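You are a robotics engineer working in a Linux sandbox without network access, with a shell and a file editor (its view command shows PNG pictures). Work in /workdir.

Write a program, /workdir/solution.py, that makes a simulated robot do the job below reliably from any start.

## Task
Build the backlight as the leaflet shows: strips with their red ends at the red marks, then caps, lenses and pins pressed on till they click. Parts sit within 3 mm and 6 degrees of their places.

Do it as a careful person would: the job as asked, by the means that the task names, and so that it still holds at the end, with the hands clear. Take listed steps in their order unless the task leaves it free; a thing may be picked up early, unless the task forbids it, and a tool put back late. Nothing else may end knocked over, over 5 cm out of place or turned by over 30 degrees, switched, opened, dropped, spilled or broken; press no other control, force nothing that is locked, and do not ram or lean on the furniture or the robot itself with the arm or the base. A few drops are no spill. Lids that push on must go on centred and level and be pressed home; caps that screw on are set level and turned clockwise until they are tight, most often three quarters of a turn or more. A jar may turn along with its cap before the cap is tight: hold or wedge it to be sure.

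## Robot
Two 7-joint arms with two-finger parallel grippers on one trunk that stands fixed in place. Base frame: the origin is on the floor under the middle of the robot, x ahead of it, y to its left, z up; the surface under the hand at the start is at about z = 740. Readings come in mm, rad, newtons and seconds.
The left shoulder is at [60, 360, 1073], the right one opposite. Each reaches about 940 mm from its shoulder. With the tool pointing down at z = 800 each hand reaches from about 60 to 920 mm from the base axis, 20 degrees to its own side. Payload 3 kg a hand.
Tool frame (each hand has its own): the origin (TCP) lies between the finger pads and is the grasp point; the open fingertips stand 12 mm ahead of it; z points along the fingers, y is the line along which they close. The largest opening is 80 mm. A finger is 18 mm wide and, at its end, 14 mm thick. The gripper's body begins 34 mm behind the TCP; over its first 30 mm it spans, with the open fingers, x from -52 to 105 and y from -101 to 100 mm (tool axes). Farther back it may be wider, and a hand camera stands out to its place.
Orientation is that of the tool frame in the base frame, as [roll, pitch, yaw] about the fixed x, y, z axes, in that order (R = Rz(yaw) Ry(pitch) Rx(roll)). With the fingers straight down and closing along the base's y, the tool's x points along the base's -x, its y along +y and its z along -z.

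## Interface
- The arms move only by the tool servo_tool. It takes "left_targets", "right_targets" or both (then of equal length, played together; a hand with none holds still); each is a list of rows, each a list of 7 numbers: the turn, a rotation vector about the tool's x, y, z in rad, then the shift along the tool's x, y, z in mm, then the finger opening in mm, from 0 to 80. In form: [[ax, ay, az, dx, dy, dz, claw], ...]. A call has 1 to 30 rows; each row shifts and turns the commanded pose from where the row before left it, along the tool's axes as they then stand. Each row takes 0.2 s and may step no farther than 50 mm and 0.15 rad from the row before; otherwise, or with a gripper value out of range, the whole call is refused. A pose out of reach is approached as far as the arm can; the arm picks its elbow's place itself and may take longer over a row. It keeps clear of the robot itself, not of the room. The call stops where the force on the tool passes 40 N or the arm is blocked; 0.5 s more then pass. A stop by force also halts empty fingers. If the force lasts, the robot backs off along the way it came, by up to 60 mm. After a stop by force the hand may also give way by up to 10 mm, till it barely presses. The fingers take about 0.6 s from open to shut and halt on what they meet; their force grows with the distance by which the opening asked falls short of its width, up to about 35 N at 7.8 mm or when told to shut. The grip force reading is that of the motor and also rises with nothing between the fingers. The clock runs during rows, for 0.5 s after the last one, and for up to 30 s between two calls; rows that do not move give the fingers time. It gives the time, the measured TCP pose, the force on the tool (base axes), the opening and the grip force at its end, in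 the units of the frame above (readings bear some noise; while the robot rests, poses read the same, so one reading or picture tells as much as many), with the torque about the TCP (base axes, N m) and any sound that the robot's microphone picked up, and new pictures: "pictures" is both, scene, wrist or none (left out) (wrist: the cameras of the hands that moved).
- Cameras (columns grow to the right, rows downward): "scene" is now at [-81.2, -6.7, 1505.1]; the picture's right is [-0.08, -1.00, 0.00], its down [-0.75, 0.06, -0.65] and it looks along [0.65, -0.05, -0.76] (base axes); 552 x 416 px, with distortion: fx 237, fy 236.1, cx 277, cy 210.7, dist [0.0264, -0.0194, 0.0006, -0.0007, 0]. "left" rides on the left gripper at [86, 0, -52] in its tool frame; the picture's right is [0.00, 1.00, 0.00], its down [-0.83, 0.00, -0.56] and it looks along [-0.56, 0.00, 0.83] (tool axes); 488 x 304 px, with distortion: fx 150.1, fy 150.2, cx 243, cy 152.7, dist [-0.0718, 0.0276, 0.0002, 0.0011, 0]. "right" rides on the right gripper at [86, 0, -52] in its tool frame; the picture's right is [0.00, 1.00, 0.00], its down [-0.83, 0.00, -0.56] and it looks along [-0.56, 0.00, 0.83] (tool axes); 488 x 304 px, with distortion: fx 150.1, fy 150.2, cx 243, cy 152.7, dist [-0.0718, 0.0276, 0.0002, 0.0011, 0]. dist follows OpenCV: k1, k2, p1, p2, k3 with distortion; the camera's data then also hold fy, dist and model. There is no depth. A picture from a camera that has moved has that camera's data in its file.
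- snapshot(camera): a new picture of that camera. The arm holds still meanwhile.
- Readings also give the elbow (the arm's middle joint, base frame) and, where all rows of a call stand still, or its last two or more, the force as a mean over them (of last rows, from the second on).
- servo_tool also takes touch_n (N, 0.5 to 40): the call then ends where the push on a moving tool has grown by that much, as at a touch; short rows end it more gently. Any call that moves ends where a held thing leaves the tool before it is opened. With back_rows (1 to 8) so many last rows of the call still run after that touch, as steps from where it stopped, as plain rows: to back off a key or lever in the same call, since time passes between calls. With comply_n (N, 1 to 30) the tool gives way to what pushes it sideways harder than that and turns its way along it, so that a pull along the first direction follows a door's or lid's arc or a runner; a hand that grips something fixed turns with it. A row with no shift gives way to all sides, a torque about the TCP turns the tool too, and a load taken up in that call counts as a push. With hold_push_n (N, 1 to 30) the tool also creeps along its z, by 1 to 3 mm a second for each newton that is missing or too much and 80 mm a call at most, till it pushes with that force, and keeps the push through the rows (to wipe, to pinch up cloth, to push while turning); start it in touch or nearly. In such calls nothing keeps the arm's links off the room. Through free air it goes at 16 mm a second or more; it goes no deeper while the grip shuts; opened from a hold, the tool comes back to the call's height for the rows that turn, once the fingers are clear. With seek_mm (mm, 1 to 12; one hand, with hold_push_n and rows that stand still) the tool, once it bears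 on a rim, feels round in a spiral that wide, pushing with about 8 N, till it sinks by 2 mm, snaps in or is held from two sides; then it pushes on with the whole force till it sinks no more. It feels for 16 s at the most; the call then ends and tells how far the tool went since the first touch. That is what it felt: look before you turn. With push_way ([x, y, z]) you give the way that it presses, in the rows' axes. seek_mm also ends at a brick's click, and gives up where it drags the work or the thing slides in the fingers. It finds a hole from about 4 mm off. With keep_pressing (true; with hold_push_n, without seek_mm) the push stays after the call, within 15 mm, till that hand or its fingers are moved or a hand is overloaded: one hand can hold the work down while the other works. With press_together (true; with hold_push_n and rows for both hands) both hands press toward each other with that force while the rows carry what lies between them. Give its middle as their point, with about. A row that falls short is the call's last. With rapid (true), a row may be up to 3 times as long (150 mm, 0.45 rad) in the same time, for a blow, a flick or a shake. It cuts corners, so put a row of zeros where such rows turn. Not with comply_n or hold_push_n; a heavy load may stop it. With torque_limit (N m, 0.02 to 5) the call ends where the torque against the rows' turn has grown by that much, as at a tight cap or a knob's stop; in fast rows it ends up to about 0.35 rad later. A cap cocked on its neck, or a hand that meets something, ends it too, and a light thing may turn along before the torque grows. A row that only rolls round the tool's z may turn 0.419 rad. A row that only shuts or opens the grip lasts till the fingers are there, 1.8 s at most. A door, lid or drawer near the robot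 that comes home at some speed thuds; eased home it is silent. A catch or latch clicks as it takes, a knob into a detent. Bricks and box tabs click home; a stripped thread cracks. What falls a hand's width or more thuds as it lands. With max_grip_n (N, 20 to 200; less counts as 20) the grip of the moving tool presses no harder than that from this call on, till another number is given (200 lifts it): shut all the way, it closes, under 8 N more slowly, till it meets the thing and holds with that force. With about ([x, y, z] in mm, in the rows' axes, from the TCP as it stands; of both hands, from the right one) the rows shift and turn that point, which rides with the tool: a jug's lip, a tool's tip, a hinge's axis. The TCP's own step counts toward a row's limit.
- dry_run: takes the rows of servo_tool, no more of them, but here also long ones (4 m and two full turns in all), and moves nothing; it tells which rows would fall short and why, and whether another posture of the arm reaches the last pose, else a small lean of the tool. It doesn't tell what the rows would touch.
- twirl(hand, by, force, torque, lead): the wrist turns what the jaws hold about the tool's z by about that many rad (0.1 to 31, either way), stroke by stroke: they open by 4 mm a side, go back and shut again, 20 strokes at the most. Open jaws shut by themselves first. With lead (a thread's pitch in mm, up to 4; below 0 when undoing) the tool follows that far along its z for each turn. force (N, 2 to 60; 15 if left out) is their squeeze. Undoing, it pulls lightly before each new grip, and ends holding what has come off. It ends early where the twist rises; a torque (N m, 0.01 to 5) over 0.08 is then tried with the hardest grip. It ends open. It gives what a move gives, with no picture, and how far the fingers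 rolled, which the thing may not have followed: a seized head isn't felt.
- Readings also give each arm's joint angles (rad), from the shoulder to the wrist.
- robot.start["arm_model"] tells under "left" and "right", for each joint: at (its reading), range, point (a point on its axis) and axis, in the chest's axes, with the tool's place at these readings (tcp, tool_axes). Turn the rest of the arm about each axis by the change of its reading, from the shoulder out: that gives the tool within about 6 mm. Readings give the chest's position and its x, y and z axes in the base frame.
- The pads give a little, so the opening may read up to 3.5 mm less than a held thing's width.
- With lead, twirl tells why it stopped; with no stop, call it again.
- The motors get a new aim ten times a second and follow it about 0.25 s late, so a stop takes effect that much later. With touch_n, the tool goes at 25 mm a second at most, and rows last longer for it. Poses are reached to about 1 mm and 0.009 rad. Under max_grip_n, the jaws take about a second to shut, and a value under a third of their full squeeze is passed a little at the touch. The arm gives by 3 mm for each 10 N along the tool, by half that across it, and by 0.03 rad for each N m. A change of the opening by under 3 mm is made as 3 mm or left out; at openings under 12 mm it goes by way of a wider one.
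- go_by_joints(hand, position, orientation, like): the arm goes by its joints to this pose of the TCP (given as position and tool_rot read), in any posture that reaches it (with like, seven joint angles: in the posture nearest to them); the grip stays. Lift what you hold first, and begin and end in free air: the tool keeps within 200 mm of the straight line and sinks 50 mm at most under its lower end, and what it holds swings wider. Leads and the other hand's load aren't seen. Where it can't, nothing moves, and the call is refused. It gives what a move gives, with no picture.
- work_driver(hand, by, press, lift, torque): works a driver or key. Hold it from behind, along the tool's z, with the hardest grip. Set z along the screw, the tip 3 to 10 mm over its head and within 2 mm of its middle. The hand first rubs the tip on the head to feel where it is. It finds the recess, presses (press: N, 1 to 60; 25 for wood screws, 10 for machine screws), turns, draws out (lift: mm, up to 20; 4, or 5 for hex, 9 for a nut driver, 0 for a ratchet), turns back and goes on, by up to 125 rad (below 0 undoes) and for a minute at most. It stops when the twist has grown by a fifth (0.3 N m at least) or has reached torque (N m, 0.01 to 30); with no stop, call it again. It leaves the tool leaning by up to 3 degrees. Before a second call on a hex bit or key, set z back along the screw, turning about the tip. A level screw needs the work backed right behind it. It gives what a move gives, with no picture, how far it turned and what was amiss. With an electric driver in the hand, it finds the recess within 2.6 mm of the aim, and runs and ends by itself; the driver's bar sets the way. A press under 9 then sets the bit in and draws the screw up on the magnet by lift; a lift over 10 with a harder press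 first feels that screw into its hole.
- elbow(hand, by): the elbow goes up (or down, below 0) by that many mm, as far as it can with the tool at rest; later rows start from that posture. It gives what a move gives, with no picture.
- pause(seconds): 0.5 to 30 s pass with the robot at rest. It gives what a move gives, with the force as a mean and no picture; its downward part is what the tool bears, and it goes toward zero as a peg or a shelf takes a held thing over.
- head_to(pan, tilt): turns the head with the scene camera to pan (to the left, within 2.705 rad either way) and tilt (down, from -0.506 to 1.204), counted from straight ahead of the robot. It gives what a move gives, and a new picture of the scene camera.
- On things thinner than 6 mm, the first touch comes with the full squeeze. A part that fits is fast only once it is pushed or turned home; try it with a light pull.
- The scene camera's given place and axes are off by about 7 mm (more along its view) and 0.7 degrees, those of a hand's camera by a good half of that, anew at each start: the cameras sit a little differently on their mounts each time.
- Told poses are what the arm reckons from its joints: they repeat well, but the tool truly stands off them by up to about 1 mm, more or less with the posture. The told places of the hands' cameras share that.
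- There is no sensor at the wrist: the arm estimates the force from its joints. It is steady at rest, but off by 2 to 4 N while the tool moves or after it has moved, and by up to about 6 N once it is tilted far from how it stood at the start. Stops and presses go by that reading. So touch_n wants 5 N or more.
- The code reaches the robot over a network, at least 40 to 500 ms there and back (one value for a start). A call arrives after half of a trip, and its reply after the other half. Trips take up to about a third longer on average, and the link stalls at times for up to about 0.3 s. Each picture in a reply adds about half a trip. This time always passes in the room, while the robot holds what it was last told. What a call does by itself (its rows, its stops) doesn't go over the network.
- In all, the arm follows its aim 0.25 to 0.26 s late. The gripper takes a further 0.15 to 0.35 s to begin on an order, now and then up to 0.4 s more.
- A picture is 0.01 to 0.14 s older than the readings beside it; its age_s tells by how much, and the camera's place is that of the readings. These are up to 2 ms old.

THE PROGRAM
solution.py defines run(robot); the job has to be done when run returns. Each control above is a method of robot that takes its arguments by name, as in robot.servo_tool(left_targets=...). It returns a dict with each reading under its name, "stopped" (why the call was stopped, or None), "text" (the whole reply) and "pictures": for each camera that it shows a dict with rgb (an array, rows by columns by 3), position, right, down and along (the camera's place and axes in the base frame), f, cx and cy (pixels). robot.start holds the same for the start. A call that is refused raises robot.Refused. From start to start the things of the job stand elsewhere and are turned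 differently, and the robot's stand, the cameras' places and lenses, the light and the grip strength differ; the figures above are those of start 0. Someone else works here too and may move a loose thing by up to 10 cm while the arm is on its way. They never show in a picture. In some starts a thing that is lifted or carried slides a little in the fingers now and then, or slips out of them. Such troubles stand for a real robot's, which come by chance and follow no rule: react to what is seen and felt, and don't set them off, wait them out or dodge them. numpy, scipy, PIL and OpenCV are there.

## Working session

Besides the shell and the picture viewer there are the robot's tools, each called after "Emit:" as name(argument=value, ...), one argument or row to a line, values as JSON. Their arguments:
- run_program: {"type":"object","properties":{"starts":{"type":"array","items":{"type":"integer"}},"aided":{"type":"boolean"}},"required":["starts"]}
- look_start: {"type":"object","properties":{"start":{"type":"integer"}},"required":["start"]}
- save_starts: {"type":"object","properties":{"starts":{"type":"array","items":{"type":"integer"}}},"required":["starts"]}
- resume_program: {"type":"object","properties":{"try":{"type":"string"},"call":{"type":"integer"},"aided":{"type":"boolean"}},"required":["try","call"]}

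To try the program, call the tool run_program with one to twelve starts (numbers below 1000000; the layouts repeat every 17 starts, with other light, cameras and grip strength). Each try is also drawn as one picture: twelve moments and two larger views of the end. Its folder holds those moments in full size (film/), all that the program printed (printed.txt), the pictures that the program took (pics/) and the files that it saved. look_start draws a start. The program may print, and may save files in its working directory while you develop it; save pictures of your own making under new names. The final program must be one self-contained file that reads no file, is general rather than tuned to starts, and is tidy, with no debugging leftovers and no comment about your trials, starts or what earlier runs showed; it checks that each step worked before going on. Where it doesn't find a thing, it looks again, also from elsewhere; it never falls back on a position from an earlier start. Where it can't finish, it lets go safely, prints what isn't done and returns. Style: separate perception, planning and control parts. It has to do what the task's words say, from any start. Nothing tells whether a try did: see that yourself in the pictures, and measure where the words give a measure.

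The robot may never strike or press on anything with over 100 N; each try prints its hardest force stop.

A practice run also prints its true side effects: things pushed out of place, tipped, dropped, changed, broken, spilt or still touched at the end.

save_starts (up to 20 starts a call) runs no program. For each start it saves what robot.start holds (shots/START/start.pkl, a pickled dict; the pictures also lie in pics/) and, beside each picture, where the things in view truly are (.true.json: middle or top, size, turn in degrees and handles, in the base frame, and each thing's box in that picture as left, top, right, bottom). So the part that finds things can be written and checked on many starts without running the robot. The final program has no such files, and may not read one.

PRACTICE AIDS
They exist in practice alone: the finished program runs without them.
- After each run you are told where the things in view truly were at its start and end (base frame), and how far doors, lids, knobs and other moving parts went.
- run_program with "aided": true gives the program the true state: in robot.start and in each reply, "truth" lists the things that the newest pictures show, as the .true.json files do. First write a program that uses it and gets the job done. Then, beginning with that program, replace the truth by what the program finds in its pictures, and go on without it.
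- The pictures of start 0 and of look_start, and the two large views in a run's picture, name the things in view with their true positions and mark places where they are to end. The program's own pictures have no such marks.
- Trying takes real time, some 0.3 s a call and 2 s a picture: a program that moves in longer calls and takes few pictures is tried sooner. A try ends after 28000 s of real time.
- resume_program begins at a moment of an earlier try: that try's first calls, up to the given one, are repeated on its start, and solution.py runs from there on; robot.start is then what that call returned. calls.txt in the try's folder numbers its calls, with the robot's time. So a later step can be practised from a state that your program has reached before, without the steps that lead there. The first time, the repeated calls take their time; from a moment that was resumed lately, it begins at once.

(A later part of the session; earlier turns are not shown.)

Emit:
run_program(
  starts=[17,18,20,23,24,26,28,31],
  aided=true,
)

```text
start 17: the program ran to its end; ended at 180 s after 44 calls; force stops 0; side effects: none; picture: runs/014_start17/film.png
truly, at the start (base frame, mm): backlight chassis middle [563.0, -34.0, 750.0], turned 17.0 degrees; diode strip middle [673.0, -222.0, 762.0], turned 0.0 degrees; diode strip middle [673.0, -272.0, 762.0], turned 0.0 degrees; diode strip middle [673.0, -322.0, 762.0], turned 0.0 degrees; retaining cap middle [761.0, -405.0, 757.0], turned -107.0 degrees; retaining cap middle [805.0, -533.0, 745.0], turned -76.0 degrees; retaining cap middle [707.0, -400.0, 757.0], turned -1.0 degrees; retaining cap middle [496.0, -370.0, 745.0], turned 28.0 degrees; diode lens middle [690.0, 357.0, 744.0], turned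 -50.0 degrees; diode lens middle [791.0, 376.0, 744.0], turned -75.0 degrees; diode lens middle [805.0, 232.0, 744.0], turned 5.0 degrees; diode lens middle [746.0, 380.0, 744.0], turned 30.0 degrees; diode lens middle [701.0, 270.0, 756.0], turned -90.0 degrees; diode lens middle [701.0, 228.0, 756.0], turned -90.0 degrees; diode lens middle [535.0, 255.0, 744.0], turned 78.0 degrees; diode lens middle [655.0, 270.0, 756.0], turned -90.0 degrees
truly, at the end (base frame, mm): backlight chassis middle [563.0, -34.0, 750.0], turned 17.0 degrees; diode strip middle [545.0, 24.0, 755.0], turned 17.0 degrees; diode strip middle [673.0, -272.0, 762.0], turned 0.0 degrees; diode strip middle [673.0, -322.0, 762.0], turned 0.0 degrees; retaining cap middle [495.0, -370.0, 745.0], turned 27.0 degrees; retaining cap middle [562.0, -460.0, 745.0], turned -83.0 degrees; diode lens middle [791.0, 376.0, 744.0], turned -75.0 degrees; diode lens middle [805.0, 232.0, 744.0], turned 5.0 degrees; diode lens middle [746.0, 380.0, 744.0], turned 30.0 degrees; diode lens middle [701.0, 270.0, 756.0], turned -90.0 degrees; diode lens middle [701.0, 228.0, 756.0], turned -90.0 degrees; diode lens middle [535.0, 255.0, 744.0], turned 78.0 degrees; diode lens middle [655.0, 270.0, 756.0], turned -90.0 degrees; diode lens middle [653.0, 159.0, 744.0], turned 153.0 degrees; support pin middle [609.0, 245.0, 760.0], turned -90.0 degrees; cap board middle [712.0, -411.0, 746.0], turned -107.0 degrees
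[0|0] layout 0
[44|180] Not done: strip at (0, -60), strip at (0, 0), cap at (-118, 60), cap at (135, 60), lens at (-80, 60), lens at (0, 60), lens at (80, 60), pin at (-40, 30), pin a
[44|180] Traceback (most recent call last):
  File "solution.py", line 2331, in experiment
    try: scenario(rec,job)
         ~~~~~~~~^^^^^^^^^
  File "solution.py", line 2386, in scenario
    for k in (CAP,LENS,PIN): job.persevere(lambda: job.advance(k),lambda: not sc.open_seats(k),4)
                             ~~~~~~~~~~~~~^^^^^^^^^^^^^^^^^^^^^^^^^^^^^^^^^^^^^^^^^^^^^^^^^^^^^^^
  File "solution.py", line 1869, in persevere
    step()
    ~~~~^^
  File "solution.py", line 2386, in <lambda>
    for k in (CAP,LENS,PIN): job.persevere(lambda: job.advance(k),lambda: not sc.open_seats(k),4)
                                                   ~~~~~~~~~~~^^^
  File "solution.py", line 2255, in g
    r=f(self,*a,**k)
  File "solution.py", line 1894, in advance
    self.seat_part(arm) if kind else self.lay_strip(arm)
    ~~~~~~~~~~~~~~^^^^^
  File "solution.py", line 2345, in seat_part
    arm.clicked = False
    ^^^^^^^^^^^
AttributeError: property 'clicked' of 'Arm' object has no setter

[44|180] wall 622 calls 44

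start 18: the program ran to its end; ended at 169 s after 44 calls; force stops 0; side effects: none; picture: runs/014_start18/film.png
truly, at the start (base frame, mm): backlight chassis middle [501.0, -53.0, 750.0], turned 11.0 degrees; diode strip middle [673.0, -222.0, 762.0], turned 0.0 degrees; diode strip middle [673.0, -272.0, 762.0], turned 0.0 degrees; diode strip middle [673.0, -322.0, 762.0], turned 0.0 degrees; retaining cap middle [780.0, -390.0, 745.0], turned -160.0 degrees; retaining cap middle [739.0, -506.0, 745.0], turned -44.0 degrees; retaining cap middle [676.0, -381.0, 757.0], turned -91.0 degrees; retaining cap middle [551.0, -495.0, 745.0], turned 125.0 degrees; retaining cap middle [499.0, -395.0, 745.0], turned -49.0 degrees; retaining cap middle [593.0, -547.0, 745.0], turned -174.0 degrees; diode lens middle [815.0, 360.0, 744.0], turned -74.0 degrees; diode lens middle [756.0, 177.0, 756.0], turned -124.0 degrees; diode lens middle [892.0, 254.0, 744.0], turned -84.0 degrees; diode lens middle [658.0, 426.0, 744.0], turned -85.0 degrees; diode lens middle [718.0, 203.0, 756.0], turned -124.0 degrees; diode lens middle [696.0, 130.0, 749.0], turned 142.0 degrees
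truly, at the end (base frame, mm): backlight chassis middle [501.0, -53.0, 750.0], turned 11.0 degrees; diode strip middle [489.0, 6.0, 755.0], turned 11.0 degrees; diode strip middle [673.0, -272.0, 762.0], turned 0.0 degrees; diode strip middle [673.0, -322.0, 762.0], turned 0.0 degrees; retaining cap middle [551.0, -495.0, 745.0], turned 125.0 degrees; retaining cap middle [499.0, -395.0, 745.0], turned -49.0 degrees; diode lens middle [815.0, 360.0, 744.0], turned -74.0 degrees; diode lens middle [756.0, 177.0, 756.0], turned -124.0 degrees; diode lens middle [718.0, 203.0, 756.0], turned -124.0 degrees; diode lens middle [696.0, 130.0, 749.0], turned 142.0 degrees; diode lens middle [704.0, 263.0, 756.0], turned -124.0 degrees; diode lens middle [680.0, 228.0, 756.0], turned -124.0 degrees; diode lens middle [657.0, 194.0, 756.0], turned -124.0 degrees; support pin middle [628.0, 234.0, 760.0], turned -124.0 degrees; cap board middle [676.0, -401.0, 746.0], turned -91.0 degrees; strip rest middle [673.0, -272.0, 749.0], turned -90.0 degrees
[0|0] layout 1
[44|169] Not done: strip at (0, -60), strip at (0, 0), cap at (-118, 60), cap at (135, 60), lens at (-80, 60), lens at (0, 60), lens at (80, 60), pin at (-40, 30), pin a
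[44|169] Traceback (most recent call last):
  File "solution.py", line 2331, in experiment
    try: scenario(rec,job)
         ~~~~~~~~^^^^^^^^^
  File "solution.py", line 2386, in scenario
    for k in (CAP,LENS,PIN): job.persevere(lambda: job.advance(k),lambda: not sc.open_seats(k),4)
                             ~~~~~~~~~~~~~^^^^^^^^^^^^^^^^^^^^^^^^^^^^^^^^^^^^^^^^^^^^^^^^^^^^^^^
  File "solution.py", line 1869, in persevere
    step()
    ~~~~^^
  File "solution.py", line 2386, in <lambda>
    for k in (CAP,LENS,PIN): job.persevere(lambda: job.advance(k),lambda: not sc.open_seats(k),4)
                                                   ~~~~~~~~~~~^^^
  File "solution.py", line 2255, in g
    r=f(self,*a,**k)
  File "solution.py", line 1894, in advance
    self.seat_part(arm) if kind else self.lay_strip(arm)
    ~~~~~~~~~~~~~~^^^^^
  File "solution.py", line 2345, in seat_part
    arm.clicked = False
    ^^^^^^^^^^^
AttributeError: property 'clicked' of 'Arm' object has no setter

[44|169] wall 614 calls 44

start 20: the program ran to its end; ended at 179 s after 46 calls; force stops 0; side effects: none; picture: runs/014_start20/film.png
truly, at the start (base frame, mm): backlight chassis middle [607.0, 89.0, 750.0], turned -87.0 degrees; diode strip middle [673.0, -122.0, 762.0], turned 0.0 degrees; diode strip middle [673.0, -172.0, 762.0], turned 0.0 degrees; diode strip middle [673.0, -222.0, 762.0], turned 0.0 degrees; retaining cap middle [612.0, -320.0, 757.0], turned 69.0 degrees; retaining cap middle [570.0, -339.0, 757.0], turned 123.0 degrees; retaining cap middle [523.0, -375.0, 745.0], turned 45.0 degrees; diode lens middle [800.0, 455.0, 744.0], turned 155.0 degrees; diode lens middle [747.0, 370.0, 756.0], turned -90.0 degrees; diode lens middle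 [781.0, 237.0, 744.0], turned 87.0 degrees; diode lens middle [691.0, 461.0, 744.0], turned 90.0 degrees; diode lens middle [701.0, 370.0, 756.0], turned -90.0 degrees; diode lens middle [701.0, 328.0, 756.0], turned -90.0 degrees; diode lens middle [522.0, 376.0, 744.0], turned 33.0 degrees; diode lens middle [642.0, 376.0, 756.0], turned 31.0 degrees; diode lens middle [672.0, 276.0, 744.0], turned -15.0 degrees
truly, at the end (base frame, mm): backlight chassis middle [607.0, 89.0, 750.0], turned -87.0 degrees; diode strip middle [548.0, 87.0, 755.0], turned -87.0 degrees; diode strip middle [673.0, -172.0, 762.0], turned 0.0 degrees; diode strip middle [673.0, -222.0, 762.0], turned 0.0 degrees; retaining cap middle [570.0, -339.0, 757.0], turned 123.0 degrees; retaining cap middle [523.0, -375.0, 745.0], turned 45.0 degrees; diode lens middle [800.0, 455.0, 744.0], turned 155.0 degrees; diode lens middle [747.0, 370.0, 756.0], turned -90.0 degrees; diode lens middle [781.0, 237.0, 744.0], turned 87.0 degrees; diode lens middle [701.0, 328.0, 756.0], turned -90.0 degrees; diode lens middle [522.0, 376.0, 744.0], turned 33.0 degrees; diode lens middle [642.0, 376.0, 756.0], turned 31.0 degrees; diode lens middle [672.0, 276.0, 744.0], turned -15.0 degrees; support pin middle [458.0, 338.0, 746.0], turned 155.0 degrees; support pin middle [460.0, 218.0, 746.0], turned 11.0 degrees; cap board middle [558.0, -328.0, 746.0], turned -102.0 degrees
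[0|0] layout 3
[46|179] Not done: strip at (0, 0), strip at (0, 60), cap at (-118, -60), cap at (135, -60), lens at (-80, -60), lens at (0, -60), lens at (80, -60), pin at (-40, 30), p
[46|179] Traceback (most recent call last):
  File "solution.py", line 2331, in experiment
    try: scenario(rec,job)
         ~~~~~~~~^^^^^^^^^
  File "solution.py", line 2386, in scenario
    for k in (CAP,LENS,PIN): job.persevere(lambda: job.advance(k),lambda: not sc.open_seats(k),4)
                             ~~~~~~~~~~~~~^^^^^^^^^^^^^^^^^^^^^^^^^^^^^^^^^^^^^^^^^^^^^^^^^^^^^^^
  File "solution.py", line 1869, in persevere
    step()
    ~~~~^^
  File "solution.py", line 2386, in <lambda>
    for k in (CAP,LENS,PIN): job.persevere(lambda: job.advance(k),lambda: not sc.open_seats(k),4)
                                                   ~~~~~~~~~~~^^^
  File "solution.py", line 2255, in g
    r=f(self,*a,**k)
  File "solution.py", line 1894, in advance
    self.seat_part(arm) if kind else self.lay_strip(arm)
    ~~~~~~~~~~~~~~^^^^^
  File "solution.py", line 2345, in seat_part
    arm.clicked = False
    ^^^^^^^^^^^
AttributeError: property 'clicked' of 'Arm' object has no setter

[46|179] wall 632 calls 46

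start 23: the program ran to its end; ended at 166 s after 45 calls; force stops 0; side effects: none; picture: runs/014_start23/film.png
truly, at the start (base frame, mm): backlight chassis middle [570.0, -6.0, 750.0], turned -28.0 degrees; diode strip middle [661.0, -217.0, 762.0], turned 2.0 degrees; diode strip middle [663.0, -267.0, 762.0], turned 2.0 degrees; diode strip middle [664.0, -317.0, 762.0], turned 2.0 degrees; retaining cap middle [681.0, -411.0, 757.0], turned 95.0 degrees; retaining cap middle [640.0, -541.0, 745.0], turned -115.0 degrees; retaining cap middle [641.0, -386.0, 757.0], turned -81.0 degrees; retaining cap middle [773.0, -410.0, 745.0], turned -158.0 degrees; retaining cap middle [555.0, -381.0, 745.0], turned -51.0 degrees; retaining cap middle [509.0, -473.0, 745.0], turned 121.0 degrees; diode lens middle [893.0, 262.0, 744.0], turned 24.0 degrees; diode lens middle [796.0, 302.0, 744.0], turned -43.0 degrees; diode lens middle [815.0, 237.0, 744.0], turned -47.0 degrees; diode lens middle [799.0, 369.0, 744.0], turned 139.0 degrees; diode lens middle [701.0, 270.0, 756.0], turned -90.0 degrees; diode lens middle [701.0, 228.0, 756.0], turned -90.0 degrees
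truly, at the end (base frame, mm): backlight chassis middle [570.0, -6.0, 750.0], turned -28.0 degrees; diode strip middle [598.0, 47.0, 755.0], turned -27.0 degrees; diode strip middle [663.0, -267.0, 762.0], turned 2.0 degrees; diode strip middle [664.0, -317.0, 762.0], turned 2.0 degrees; retaining cap middle [509.0, -473.0, 745.0], turned 121.0 degrees; diode lens middle [796.0, 302.0, 744.0], turned -43.0 degrees; diode lens middle [815.0, 237.0, 744.0], turned -47.0 degrees; diode lens middle [799.0, 369.0, 744.0], turned 139.0 degrees; diode lens middle [701.0, 270.0, 756.0], turned -90.0 degrees; diode lens middle [701.0, 228.0, 756.0], turned -90.0 degrees; diode lens middle [622.0, 404.0, 744.0], turned 61.0 degrees; diode lens middle [655.0, 270.0, 756.0], turned -90.0 degrees; diode lens middle [640.0, 215.0, 756.0], turned 2.0 degrees; support pin middle [493.0, 221.0, 746.0], turned 75.0 degrees; cap board middle [644.0, -406.0, 746.0], turned -81.0 degrees; strip rest middle [663.0, -267.0, 749.0], turned -88.0 degrees
[0|0] layout 6
[42|160] While clearing up: the right hand lost its load.
[45|166] Not done: strip at (0, -60), strip at (0, 0), cap at (-118, 60), cap at (135, 60), lens at (-80, 60), lens at (0, 60), lens at (80, 60), pin at (-40, 30), pin a
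[45|166] Traceback (most recent call last):
  File "solution.py", line 2331, in experiment
    try: scenario(rec,job)
         ~~~~~~~~^^^^^^^^^
  File "solution.py", line 2386, in scenario
    for k in (CAP,LENS,PIN): job.persevere(lambda: job.advance(k),lambda: not sc.open_seats(k),4)
                             ~~~~~~~~~~~~~^^^^^^^^^^^^^^^^^^^^^^^^^^^^^^^^^^^^^^^^^^^^^^^^^^^^^^^
  File "solution.py", line 1869, in persevere
    step()
    ~~~~^^
  File "solution.py", line 2386, in <lambda>
    for k in (CAP,LENS,PIN): job.persevere(lambda: job.advance(k),lambda: not sc.open_seats(k),4)
                                                   ~~~~~~~~~~~^^^
  File "solution.py", line 2255, in g
    r=f(self,*a,**k)
  File "solution.py", line 1894, in advance
    self.seat_part(arm) if kind else self.lay_strip(arm)
    ~~~~~~~~~~~~~~^^^^^
  File "solution.py", line 2345, in seat_part
    arm.clicked = False
    ^^^^^^^^^^^
AttributeError: property 'clicked' of 'Arm' object has no setter

[45|166] wall 568 calls 45

start 24: the program ran to its end; ended at 254 s after 68 calls; force stops 0; side effects: none; picture: runs/014_start24/film.png
truly, at the start (base frame, mm): backlight chassis middle [532.0, -157.0, 750.0], turned 174.0 degrees; diode strip middle [720.0, -326.0, 762.0], turned -1.0 degrees; diode strip middle [719.0, -376.0, 762.0], turned -1.0 degrees; diode strip middle [718.0, -426.0, 762.0], turned -1.0 degrees; retaining cap middle [650.0, -583.0, 745.0], turned -80.0 degrees; retaining cap middle [672.0, -480.0, 757.0], turned -92.0 degrees; retaining cap middle [656.0, -527.0, 757.0], turned 124.0 degrees; retaining cap middle [531.0, -484.0, 745.0], turned -86.0 degrees; retaining cap middle [527.0, -570.0, 745.0], turned -66.0 degrees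; diode lens middle [734.0, 216.0, 756.0], turned 18.0 degrees; diode lens middle [748.0, 15.0, 744.0], turned -62.0 degrees; diode lens middle [681.0, 293.0, 744.0], turned -52.0 degrees; diode lens middle [692.0, 196.0, 756.0], turned -92.0 degrees; diode lens middle [691.0, 154.0, 756.0], turned -92.0 degrees; diode lens middle [666.0, 247.0, 756.0], turned -168.0 degrees; diode lens middle [640.0, 210.0, 756.0], turned 156.0 degrees
truly, at the end (base frame, mm): backlight chassis middle [532.0, -157.0, 750.0], turned 174.0 degrees; diode strip middle [720.0, -326.0, 762.0], turned -1.0 degrees; diode strip middle [719.0, -376.0, 762.0], turned -1.0 degrees; diode strip middle [718.0, -425.0, 762.0], turned -1.0 degrees; retaining cap middle [650.0, -583.0, 745.0], turned -80.0 degrees; retaining cap middle [672.0, -480.0, 757.0], turned -92.0 degrees; retaining cap middle [656.0, -527.0, 757.0], turned 124.0 degrees; retaining cap middle [531.0, -484.0, 745.0], turned -86.0 degrees; retaining cap middle [527.0, -570.0, 745.0], turned -66.0 degrees; diode lens middle [819.0, 230.0, 744.0], turned 129.0 degrees; diode lens middle [734.0, 216.0, 756.0], turned 18.0 degrees; diode lens middle [748.0, 15.0, 744.0], turned -62.0 degrees; diode lens middle [681.0, 293.0, 744.0], turned -52.0 degrees; diode lens middle [692.0, 196.0, 756.0], turned -92.0 degrees; diode lens middle [691.0, 154.0, 756.0], turned -92.0 degrees; diode lens middle [666.0, 247.0, 756.0], turned -168.0 degrees
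[0|0] layout 7
[32|133] Trying again: the chassis is not where it was.
[46|185] Trying again: the chassis is not where it was.
[61|237] Trying again: the chassis is not where it was.
[68|254] Not done: strip at (0, -60), strip at (0, 0), strip at (0, 60), cap at (-118, -60), cap at (135, -60), cap at (-118, 0), cap at (135, 0), cap at (-118, 60), cap
[68|254] wall 1013 calls 68

start 26: the program ran to its end; ended at 163 s after 44 calls; force stops 0; side effects: none; picture: runs/014_start26/film.png
truly, at the start (base frame, mm): backlight chassis middle [608.0, -80.0, 750.0], turned 2.0 degrees; diode strip middle [552.0, -246.0, 762.0], turned 3.0 degrees; diode strip middle [555.0, -296.0, 762.0], turned 3.0 degrees; diode strip middle [557.0, -346.0, 762.0], turned 3.0 degrees; retaining cap middle [794.0, -422.0, 757.0], turned -69.0 degrees; retaining cap middle [729.0, -563.0, 745.0], turned 30.0 degrees; retaining cap middle [748.0, -409.0, 757.0], turned -118.0 degrees; retaining cap middle [540.0, -561.0, 745.0], turned -18.0 degrees; retaining cap middle [514.0, -433.0, 745.0], turned -12.0 degrees; retaining cap middle [537.0, -476.0, 745.0], turned 26.0 degrees; diode lens middle [764.0, 347.0, 744.0], turned -152.0 degrees; diode lens middle [747.0, 220.0, 756.0], turned -90.0 degrees; diode lens middle [737.0, 110.0, 744.0], turned -56.0 degrees; diode lens middle [701.0, 262.0, 756.0], turned -90.0 degrees; diode lens middle [701.0, 220.0, 756.0], turned -90.0 degrees; diode lens middle [723.0, 163.0, 756.0], turned -121.0 degrees
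truly, at the end (base frame, mm): backlight chassis middle [609.0, -80.0, 750.0], turned 2.0 degrees; diode strip middle [607.0, -20.0, 755.0], turned 2.0 degrees; diode strip middle [555.0, -296.0, 762.0], turned 3.0 degrees; diode strip middle [557.0, -346.0, 762.0], turned 3.0 degrees; retaining cap middle [540.0, -561.0, 745.0], turned -18.0 degrees; retaining cap middle [514.0, -433.0, 745.0], turned -12.0 degrees; diode lens middle [764.0, 347.0, 744.0], turned -152.0 degrees; diode lens middle [747.0, 220.0, 756.0], turned -90.0 degrees; diode lens middle [737.0, 110.0, 744.0], turned -56.0 degrees; diode lens middle [701.0, 262.0, 756.0], turned -90.0 degrees; diode lens middle [701.0, 220.0, 756.0], turned -90.0 degrees; diode lens middle [723.0, 163.0, 756.0], turned -121.0 degrees; diode lens middle [796.0, 181.0, 744.0], turned -94.0 degrees; diode lens middle [655.0, 220.0, 756.0], turned -90.0 degrees; diode lens middle [572.0, 77.0, 744.0], turned -107.0 degrees; support pin middle [609.0, 195.0, 760.0], turned -90.0 degrees
[0|0] layout 9
[44|162] Not done: strip at (0, -60), strip at (0, 0), cap at (-118, 60), cap at (135, 60), lens at (-80, 60), lens at (0, 60), lens at (80, 60), pin at (-40, 30), pin a
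[44|162] Traceback (most recent call last):
  File "solution.py", line 2331, in experiment
    try: scenario(rec,job)
         ~~~~~~~~^^^^^^^^^
  File "solution.py", line 2386, in scenario
    for k in (CAP,LENS,PIN): job.persevere(lambda: job.advance(k),lambda: not sc.open_seats(k),4)
                             ~~~~~~~~~~~~~^^^^^^^^^^^^^^^^^^^^^^^^^^^^^^^^^^^^^^^^^^^^^^^^^^^^^^^
  File "solution.py", line 1869, in persevere
    step()
    ~~~~^^
  File "solution.py", line 2386, in <lambda>
    for k in (CAP,LENS,PIN): job.persevere(lambda: job.advance(k),lambda: not sc.open_seats(k),4)
                                                   ~~~~~~~~~~~^^^
  File "solution.py", line 2255, in g
    r=f(self,*a,**k)
  File "solution.py", line 1894, in advance
    self.seat_part(arm) if kind else self.lay_strip(arm)
    ~~~~~~~~~~~~~~^^^^^
  File "solution.py", line 2345, in seat_part
    arm.clicked = False
    ^^^^^^^^^^^
AttributeError: property 'clicked' of 'Arm' object has no setter

[44|162] wall 583 calls 44

start 28: the program ran to its end; ended at 175 s after 48 calls; force stops 0; side effects: none; picture: runs/014_start28/film.png
truly, at the start (base frame, mm): backlight chassis middle [636.0, -151.0, 750.0], turned 173.0 degrees; diode strip middle [662.0, -314.0, 762.0], turned 3.0 degrees; diode strip middle [665.0, -364.0, 762.0], turned 3.0 degrees; diode strip middle [667.0, -414.0, 762.0], turned 3.0 degrees; retaining cap middle [877.0, -433.0, 745.0], turned -118.0 degrees; retaining cap middle [770.0, -489.0, 745.0], turned -142.0 degrees; retaining cap middle [706.0, -610.0, 745.0], turned 16.0 degrees; retaining cap middle [549.0, -490.0, 745.0], turned 25.0 degrees; retaining cap middle [542.0, -597.0, 745.0], turned -127.0 degrees; diode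 lens middle [815.0, 257.0, 756.0], turned -100.0 degrees; diode lens middle [805.0, 218.0, 756.0], turned -79.0 degrees; diode lens middle [714.0, 93.0, 744.0], turned -90.0 degrees; diode lens middle [752.0, 251.0, 756.0], turned -79.0 degrees; diode lens middle [757.0, 160.0, 756.0], turned -133.0 degrees; diode lens middle [762.0, 11.0, 744.0], turned -23.0 degrees; diode lens middle [707.0, 242.0, 756.0], turned -79.0 degrees
truly, at the end (base frame, mm): backlight chassis middle [636.0, -151.0, 750.0], turned 173.0 degrees; diode strip middle [644.0, -92.0, 755.0], turned 173.0 degrees; diode strip middle [665.0, -364.0, 762.0], turned 3.0 degrees; diode strip middle [667.0, -414.0, 762.0], turned 3.0 degrees; retaining cap middle [711.0, -580.0, 745.0], turned 1.0 degrees; retaining cap middle [764.0, -489.0, 745.0], turned -142.0 degrees; retaining cap middle [706.0, -610.0, 745.0], turned 16.0 degrees; retaining cap middle [542.0, -597.0, 745.0], turned -127.0 degrees; diode lens middle [815.0, 257.0, 756.0], turned -100.0 degrees; diode lens middle [805.0, 218.0, 756.0], turned -79.0 degrees; diode lens middle [714.0, 93.0, 744.0], turned -90.0 degrees; diode lens middle [752.0, 251.0, 756.0], turned -79.0 degrees; diode lens middle [757.0, 160.0, 756.0], turned -133.0 degrees; diode lens middle [762.0, 11.0, 744.0], turned -23.0 degrees; diode lens middle [707.0, 242.0, 756.0], turned -79.0 degrees; diode lens middle [714.0, 201.0, 756.0], turned -79.0 degrees
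[0|0] layout 11
[48|175] Not done: strip at (0, 0), strip at (0, 60), cap at (-118, -60), cap at (135, -60), lens at (-80, -60), lens at (0, -60), lens at (80, -60), pin at (-40, 30), p
[48|175] Traceback (most recent call last):
  File "solution.py", line 2331, in experiment
    try: scenario(rec,job)
         ~~~~~~~~^^^^^^^^^
  File "solution.py", line 2386, in scenario
    for k in (CAP,LENS,PIN): job.persevere(lambda: job.advance(k),lambda: not sc.open_seats(k),4)
                             ~~~~~~~~~~~~~^^^^^^^^^^^^^^^^^^^^^^^^^^^^^^^^^^^^^^^^^^^^^^^^^^^^^^^
  File "solution.py", line 1869, in persevere
    step()
    ~~~~^^
  File "solution.py", line 2386, in <lambda>
    for k in (CAP,LENS,PIN): job.persevere(lambda: job.advance(k),lambda: not sc.open_seats(k),4)
                                                   ~~~~~~~~~~~^^^
  File "solution.py", line 2255, in g
    r=f(self,*a,**k)
  File "solution.py", line 1894, in advance
    self.seat_part(arm) if kind else self.lay_strip(arm)
    ~~~~~~~~~~~~~~^^^^^
  File "solution.py", line 2345, in seat_part
    arm.clicked = False
    ^^^^^^^^^^^
AttributeError: property 'clicked' of 'Arm' object has no setter

[48|175] wall 651 calls 48

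start 31: the program ran to its end; ended at 176 s after 49 calls; force stops 0; side effects: none; picture: runs/014_start31/film.png
truly, at the start (base frame, mm): backlight chassis middle [694.0, -2.0, 750.0], turned -170.0 degrees; diode strip middle [689.0, -201.0, 762.0], turned 0.0 degrees; diode strip middle [689.0, -251.0, 762.0], turned 0.0 degrees; diode strip middle [688.0, -301.0, 762.0], turned 0.0 degrees; retaining cap middle [504.0, -367.0, 745.0], turned -1.0 degrees; retaining cap middle [579.0, -508.0, 745.0], turned -121.0 degrees; diode lens middle [922.0, 285.0, 744.0], turned 37.0 degrees; diode lens middle [846.0, 304.0, 756.0], turned 82.0 degrees; diode lens middle [824.0, 161.0, 744.0], turned -98.0 degrees; diode lens middle [887.0, 367.0, 744.0], turned -127.0 degrees; diode lens middle [801.0, 270.0, 756.0], turned -90.0 degrees; diode lens middle [802.0, 195.0, 749.0], turned -1.0 degrees; diode lens middle [763.0, 423.0, 744.0], turned -125.0 degrees; diode lens middle [745.0, 279.0, 756.0], turned -33.0 degrees; diode lens middle [764.0, 214.0, 756.0], turned -138.0 degrees; support pin middle [631.0, 395.0, 746.0], turned 1.0 degrees
truly, at the end (base frame, mm): backlight chassis middle [694.0, -2.0, 750.0], turned -170.0 degrees; diode strip middle [684.0, 57.0, 755.0], turned -170.0 degrees; diode strip middle [689.0, -251.0, 762.0], turned 0.0 degrees; diode strip middle [688.0, -301.0, 762.0], turned 0.0 degrees; retaining cap middle [898.0, -363.0, 745.0], turned 86.0 degrees; retaining cap middle [862.0, -342.0, 745.0], turned -75.0 degrees; retaining cap middle [504.0, -367.0, 745.0], turned -1.0 degrees; diode lens middle [846.0, 304.0, 756.0], turned 82.0 degrees; diode lens middle [801.0, 270.0, 756.0], turned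 -90.0 degrees; diode lens middle [802.0, 195.0, 749.0], turned -1.0 degrees; diode lens middle [763.0, 423.0, 744.0], turned -125.0 degrees; diode lens middle [745.0, 279.0, 756.0], turned -33.0 degrees; diode lens middle [764.0, 214.0, 756.0], turned -138.0 degrees; support pin middle [561.0, 227.0, 746.0], turned -27.0 degrees
[0|0] layout 14
[49|176] Not done: strip at (0, 0), strip at (0, 60), cap at (-118, -60), cap at (135, -60), lens at (-80, -60), lens at (0, -60), lens at (80, -60), pin at (-40, 30), p
[49|176] Traceback (most recent call last):
  File "solution.py", line 2331, in experiment
    try: scenario(rec,job)
         ~~~~~~~~^^^^^^^^^
  File "solution.py", line 2386, in scenario
    for k in (CAP,LENS,PIN): job.persevere(lambda: job.advance(k),lambda: not sc.open_seats(k),4)
                             ~~~~~~~~~~~~~^^^^^^^^^^^^^^^^^^^^^^^^^^^^^^^^^^^^^^^^^^^^^^^^^^^^^^^
  File "solution.py", line 1869, in persevere
    step()
    ~~~~^^
  File "solution.py", line 2386, in <lambda>
    for k in (CAP,LENS,PIN): job.persevere(lambda: job.advance(k),lambda: not sc.open_seats(k),4)
                                                   ~~~~~~~~~~~^^^
  File "solution.py", line 2255, in g
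    r=f(self,*a,**k)
  File "solution.py", line 1894, in advance
    self.seat_part(arm) if kind else self.lay_strip(arm)
    ~~~~~~~~~~~~~~^^^^^
  File "solution.py", line 2345, in seat_part
    arm.clicked = False
    ^^^^^^^^^^^
AttributeError: property 'clicked' of 'Arm' object has no setter

[49|176] wall 607 calls 49
```

```bash
cd /workdir; cat > dev/ed.py <<'E'
def _p(p): return '/workdir/'+(p if '/' in p else 'src/'+p)
def sub(p,a,b,n=1):
    p=_p(p); s=open(p).read(); assert s.count(a)==n,(p,a,s.count(a)); open(p,'w').write(s.replace(a,b))
def between(p,a,b,new):
    p=_p(p); s=open(p).read(); i=s.index(a); j=s.index(b,i) if b else len(s); open(p,'w').write(s[:i]+new+s[j:])
E
grep -c "def press" src/d_arm.py; grep -n "feel_in\|bear_down" src/*.py | head; ls dev/xp.py; ls /tmp/bash_jobs.*/ | wc -l; ls $(ls -dt /tmp/bash_jobs.*/* | head -1)
```

```text
0
src/d_arm.py:167:    def bear_down(self, force):
src/d_arm.py:183:    def feel_in(self):
src/e_job.py:336:        for effort in (lambda: arm.bear_down(13),) * 3 + (arm.feel_in,):
src/e_job.py:341:            clicked = any(arm.bear_down(force) for force in (25, 33, 37, 38, 46))
dev/xp.py
1
pid
stderr
stdout
waiter
```

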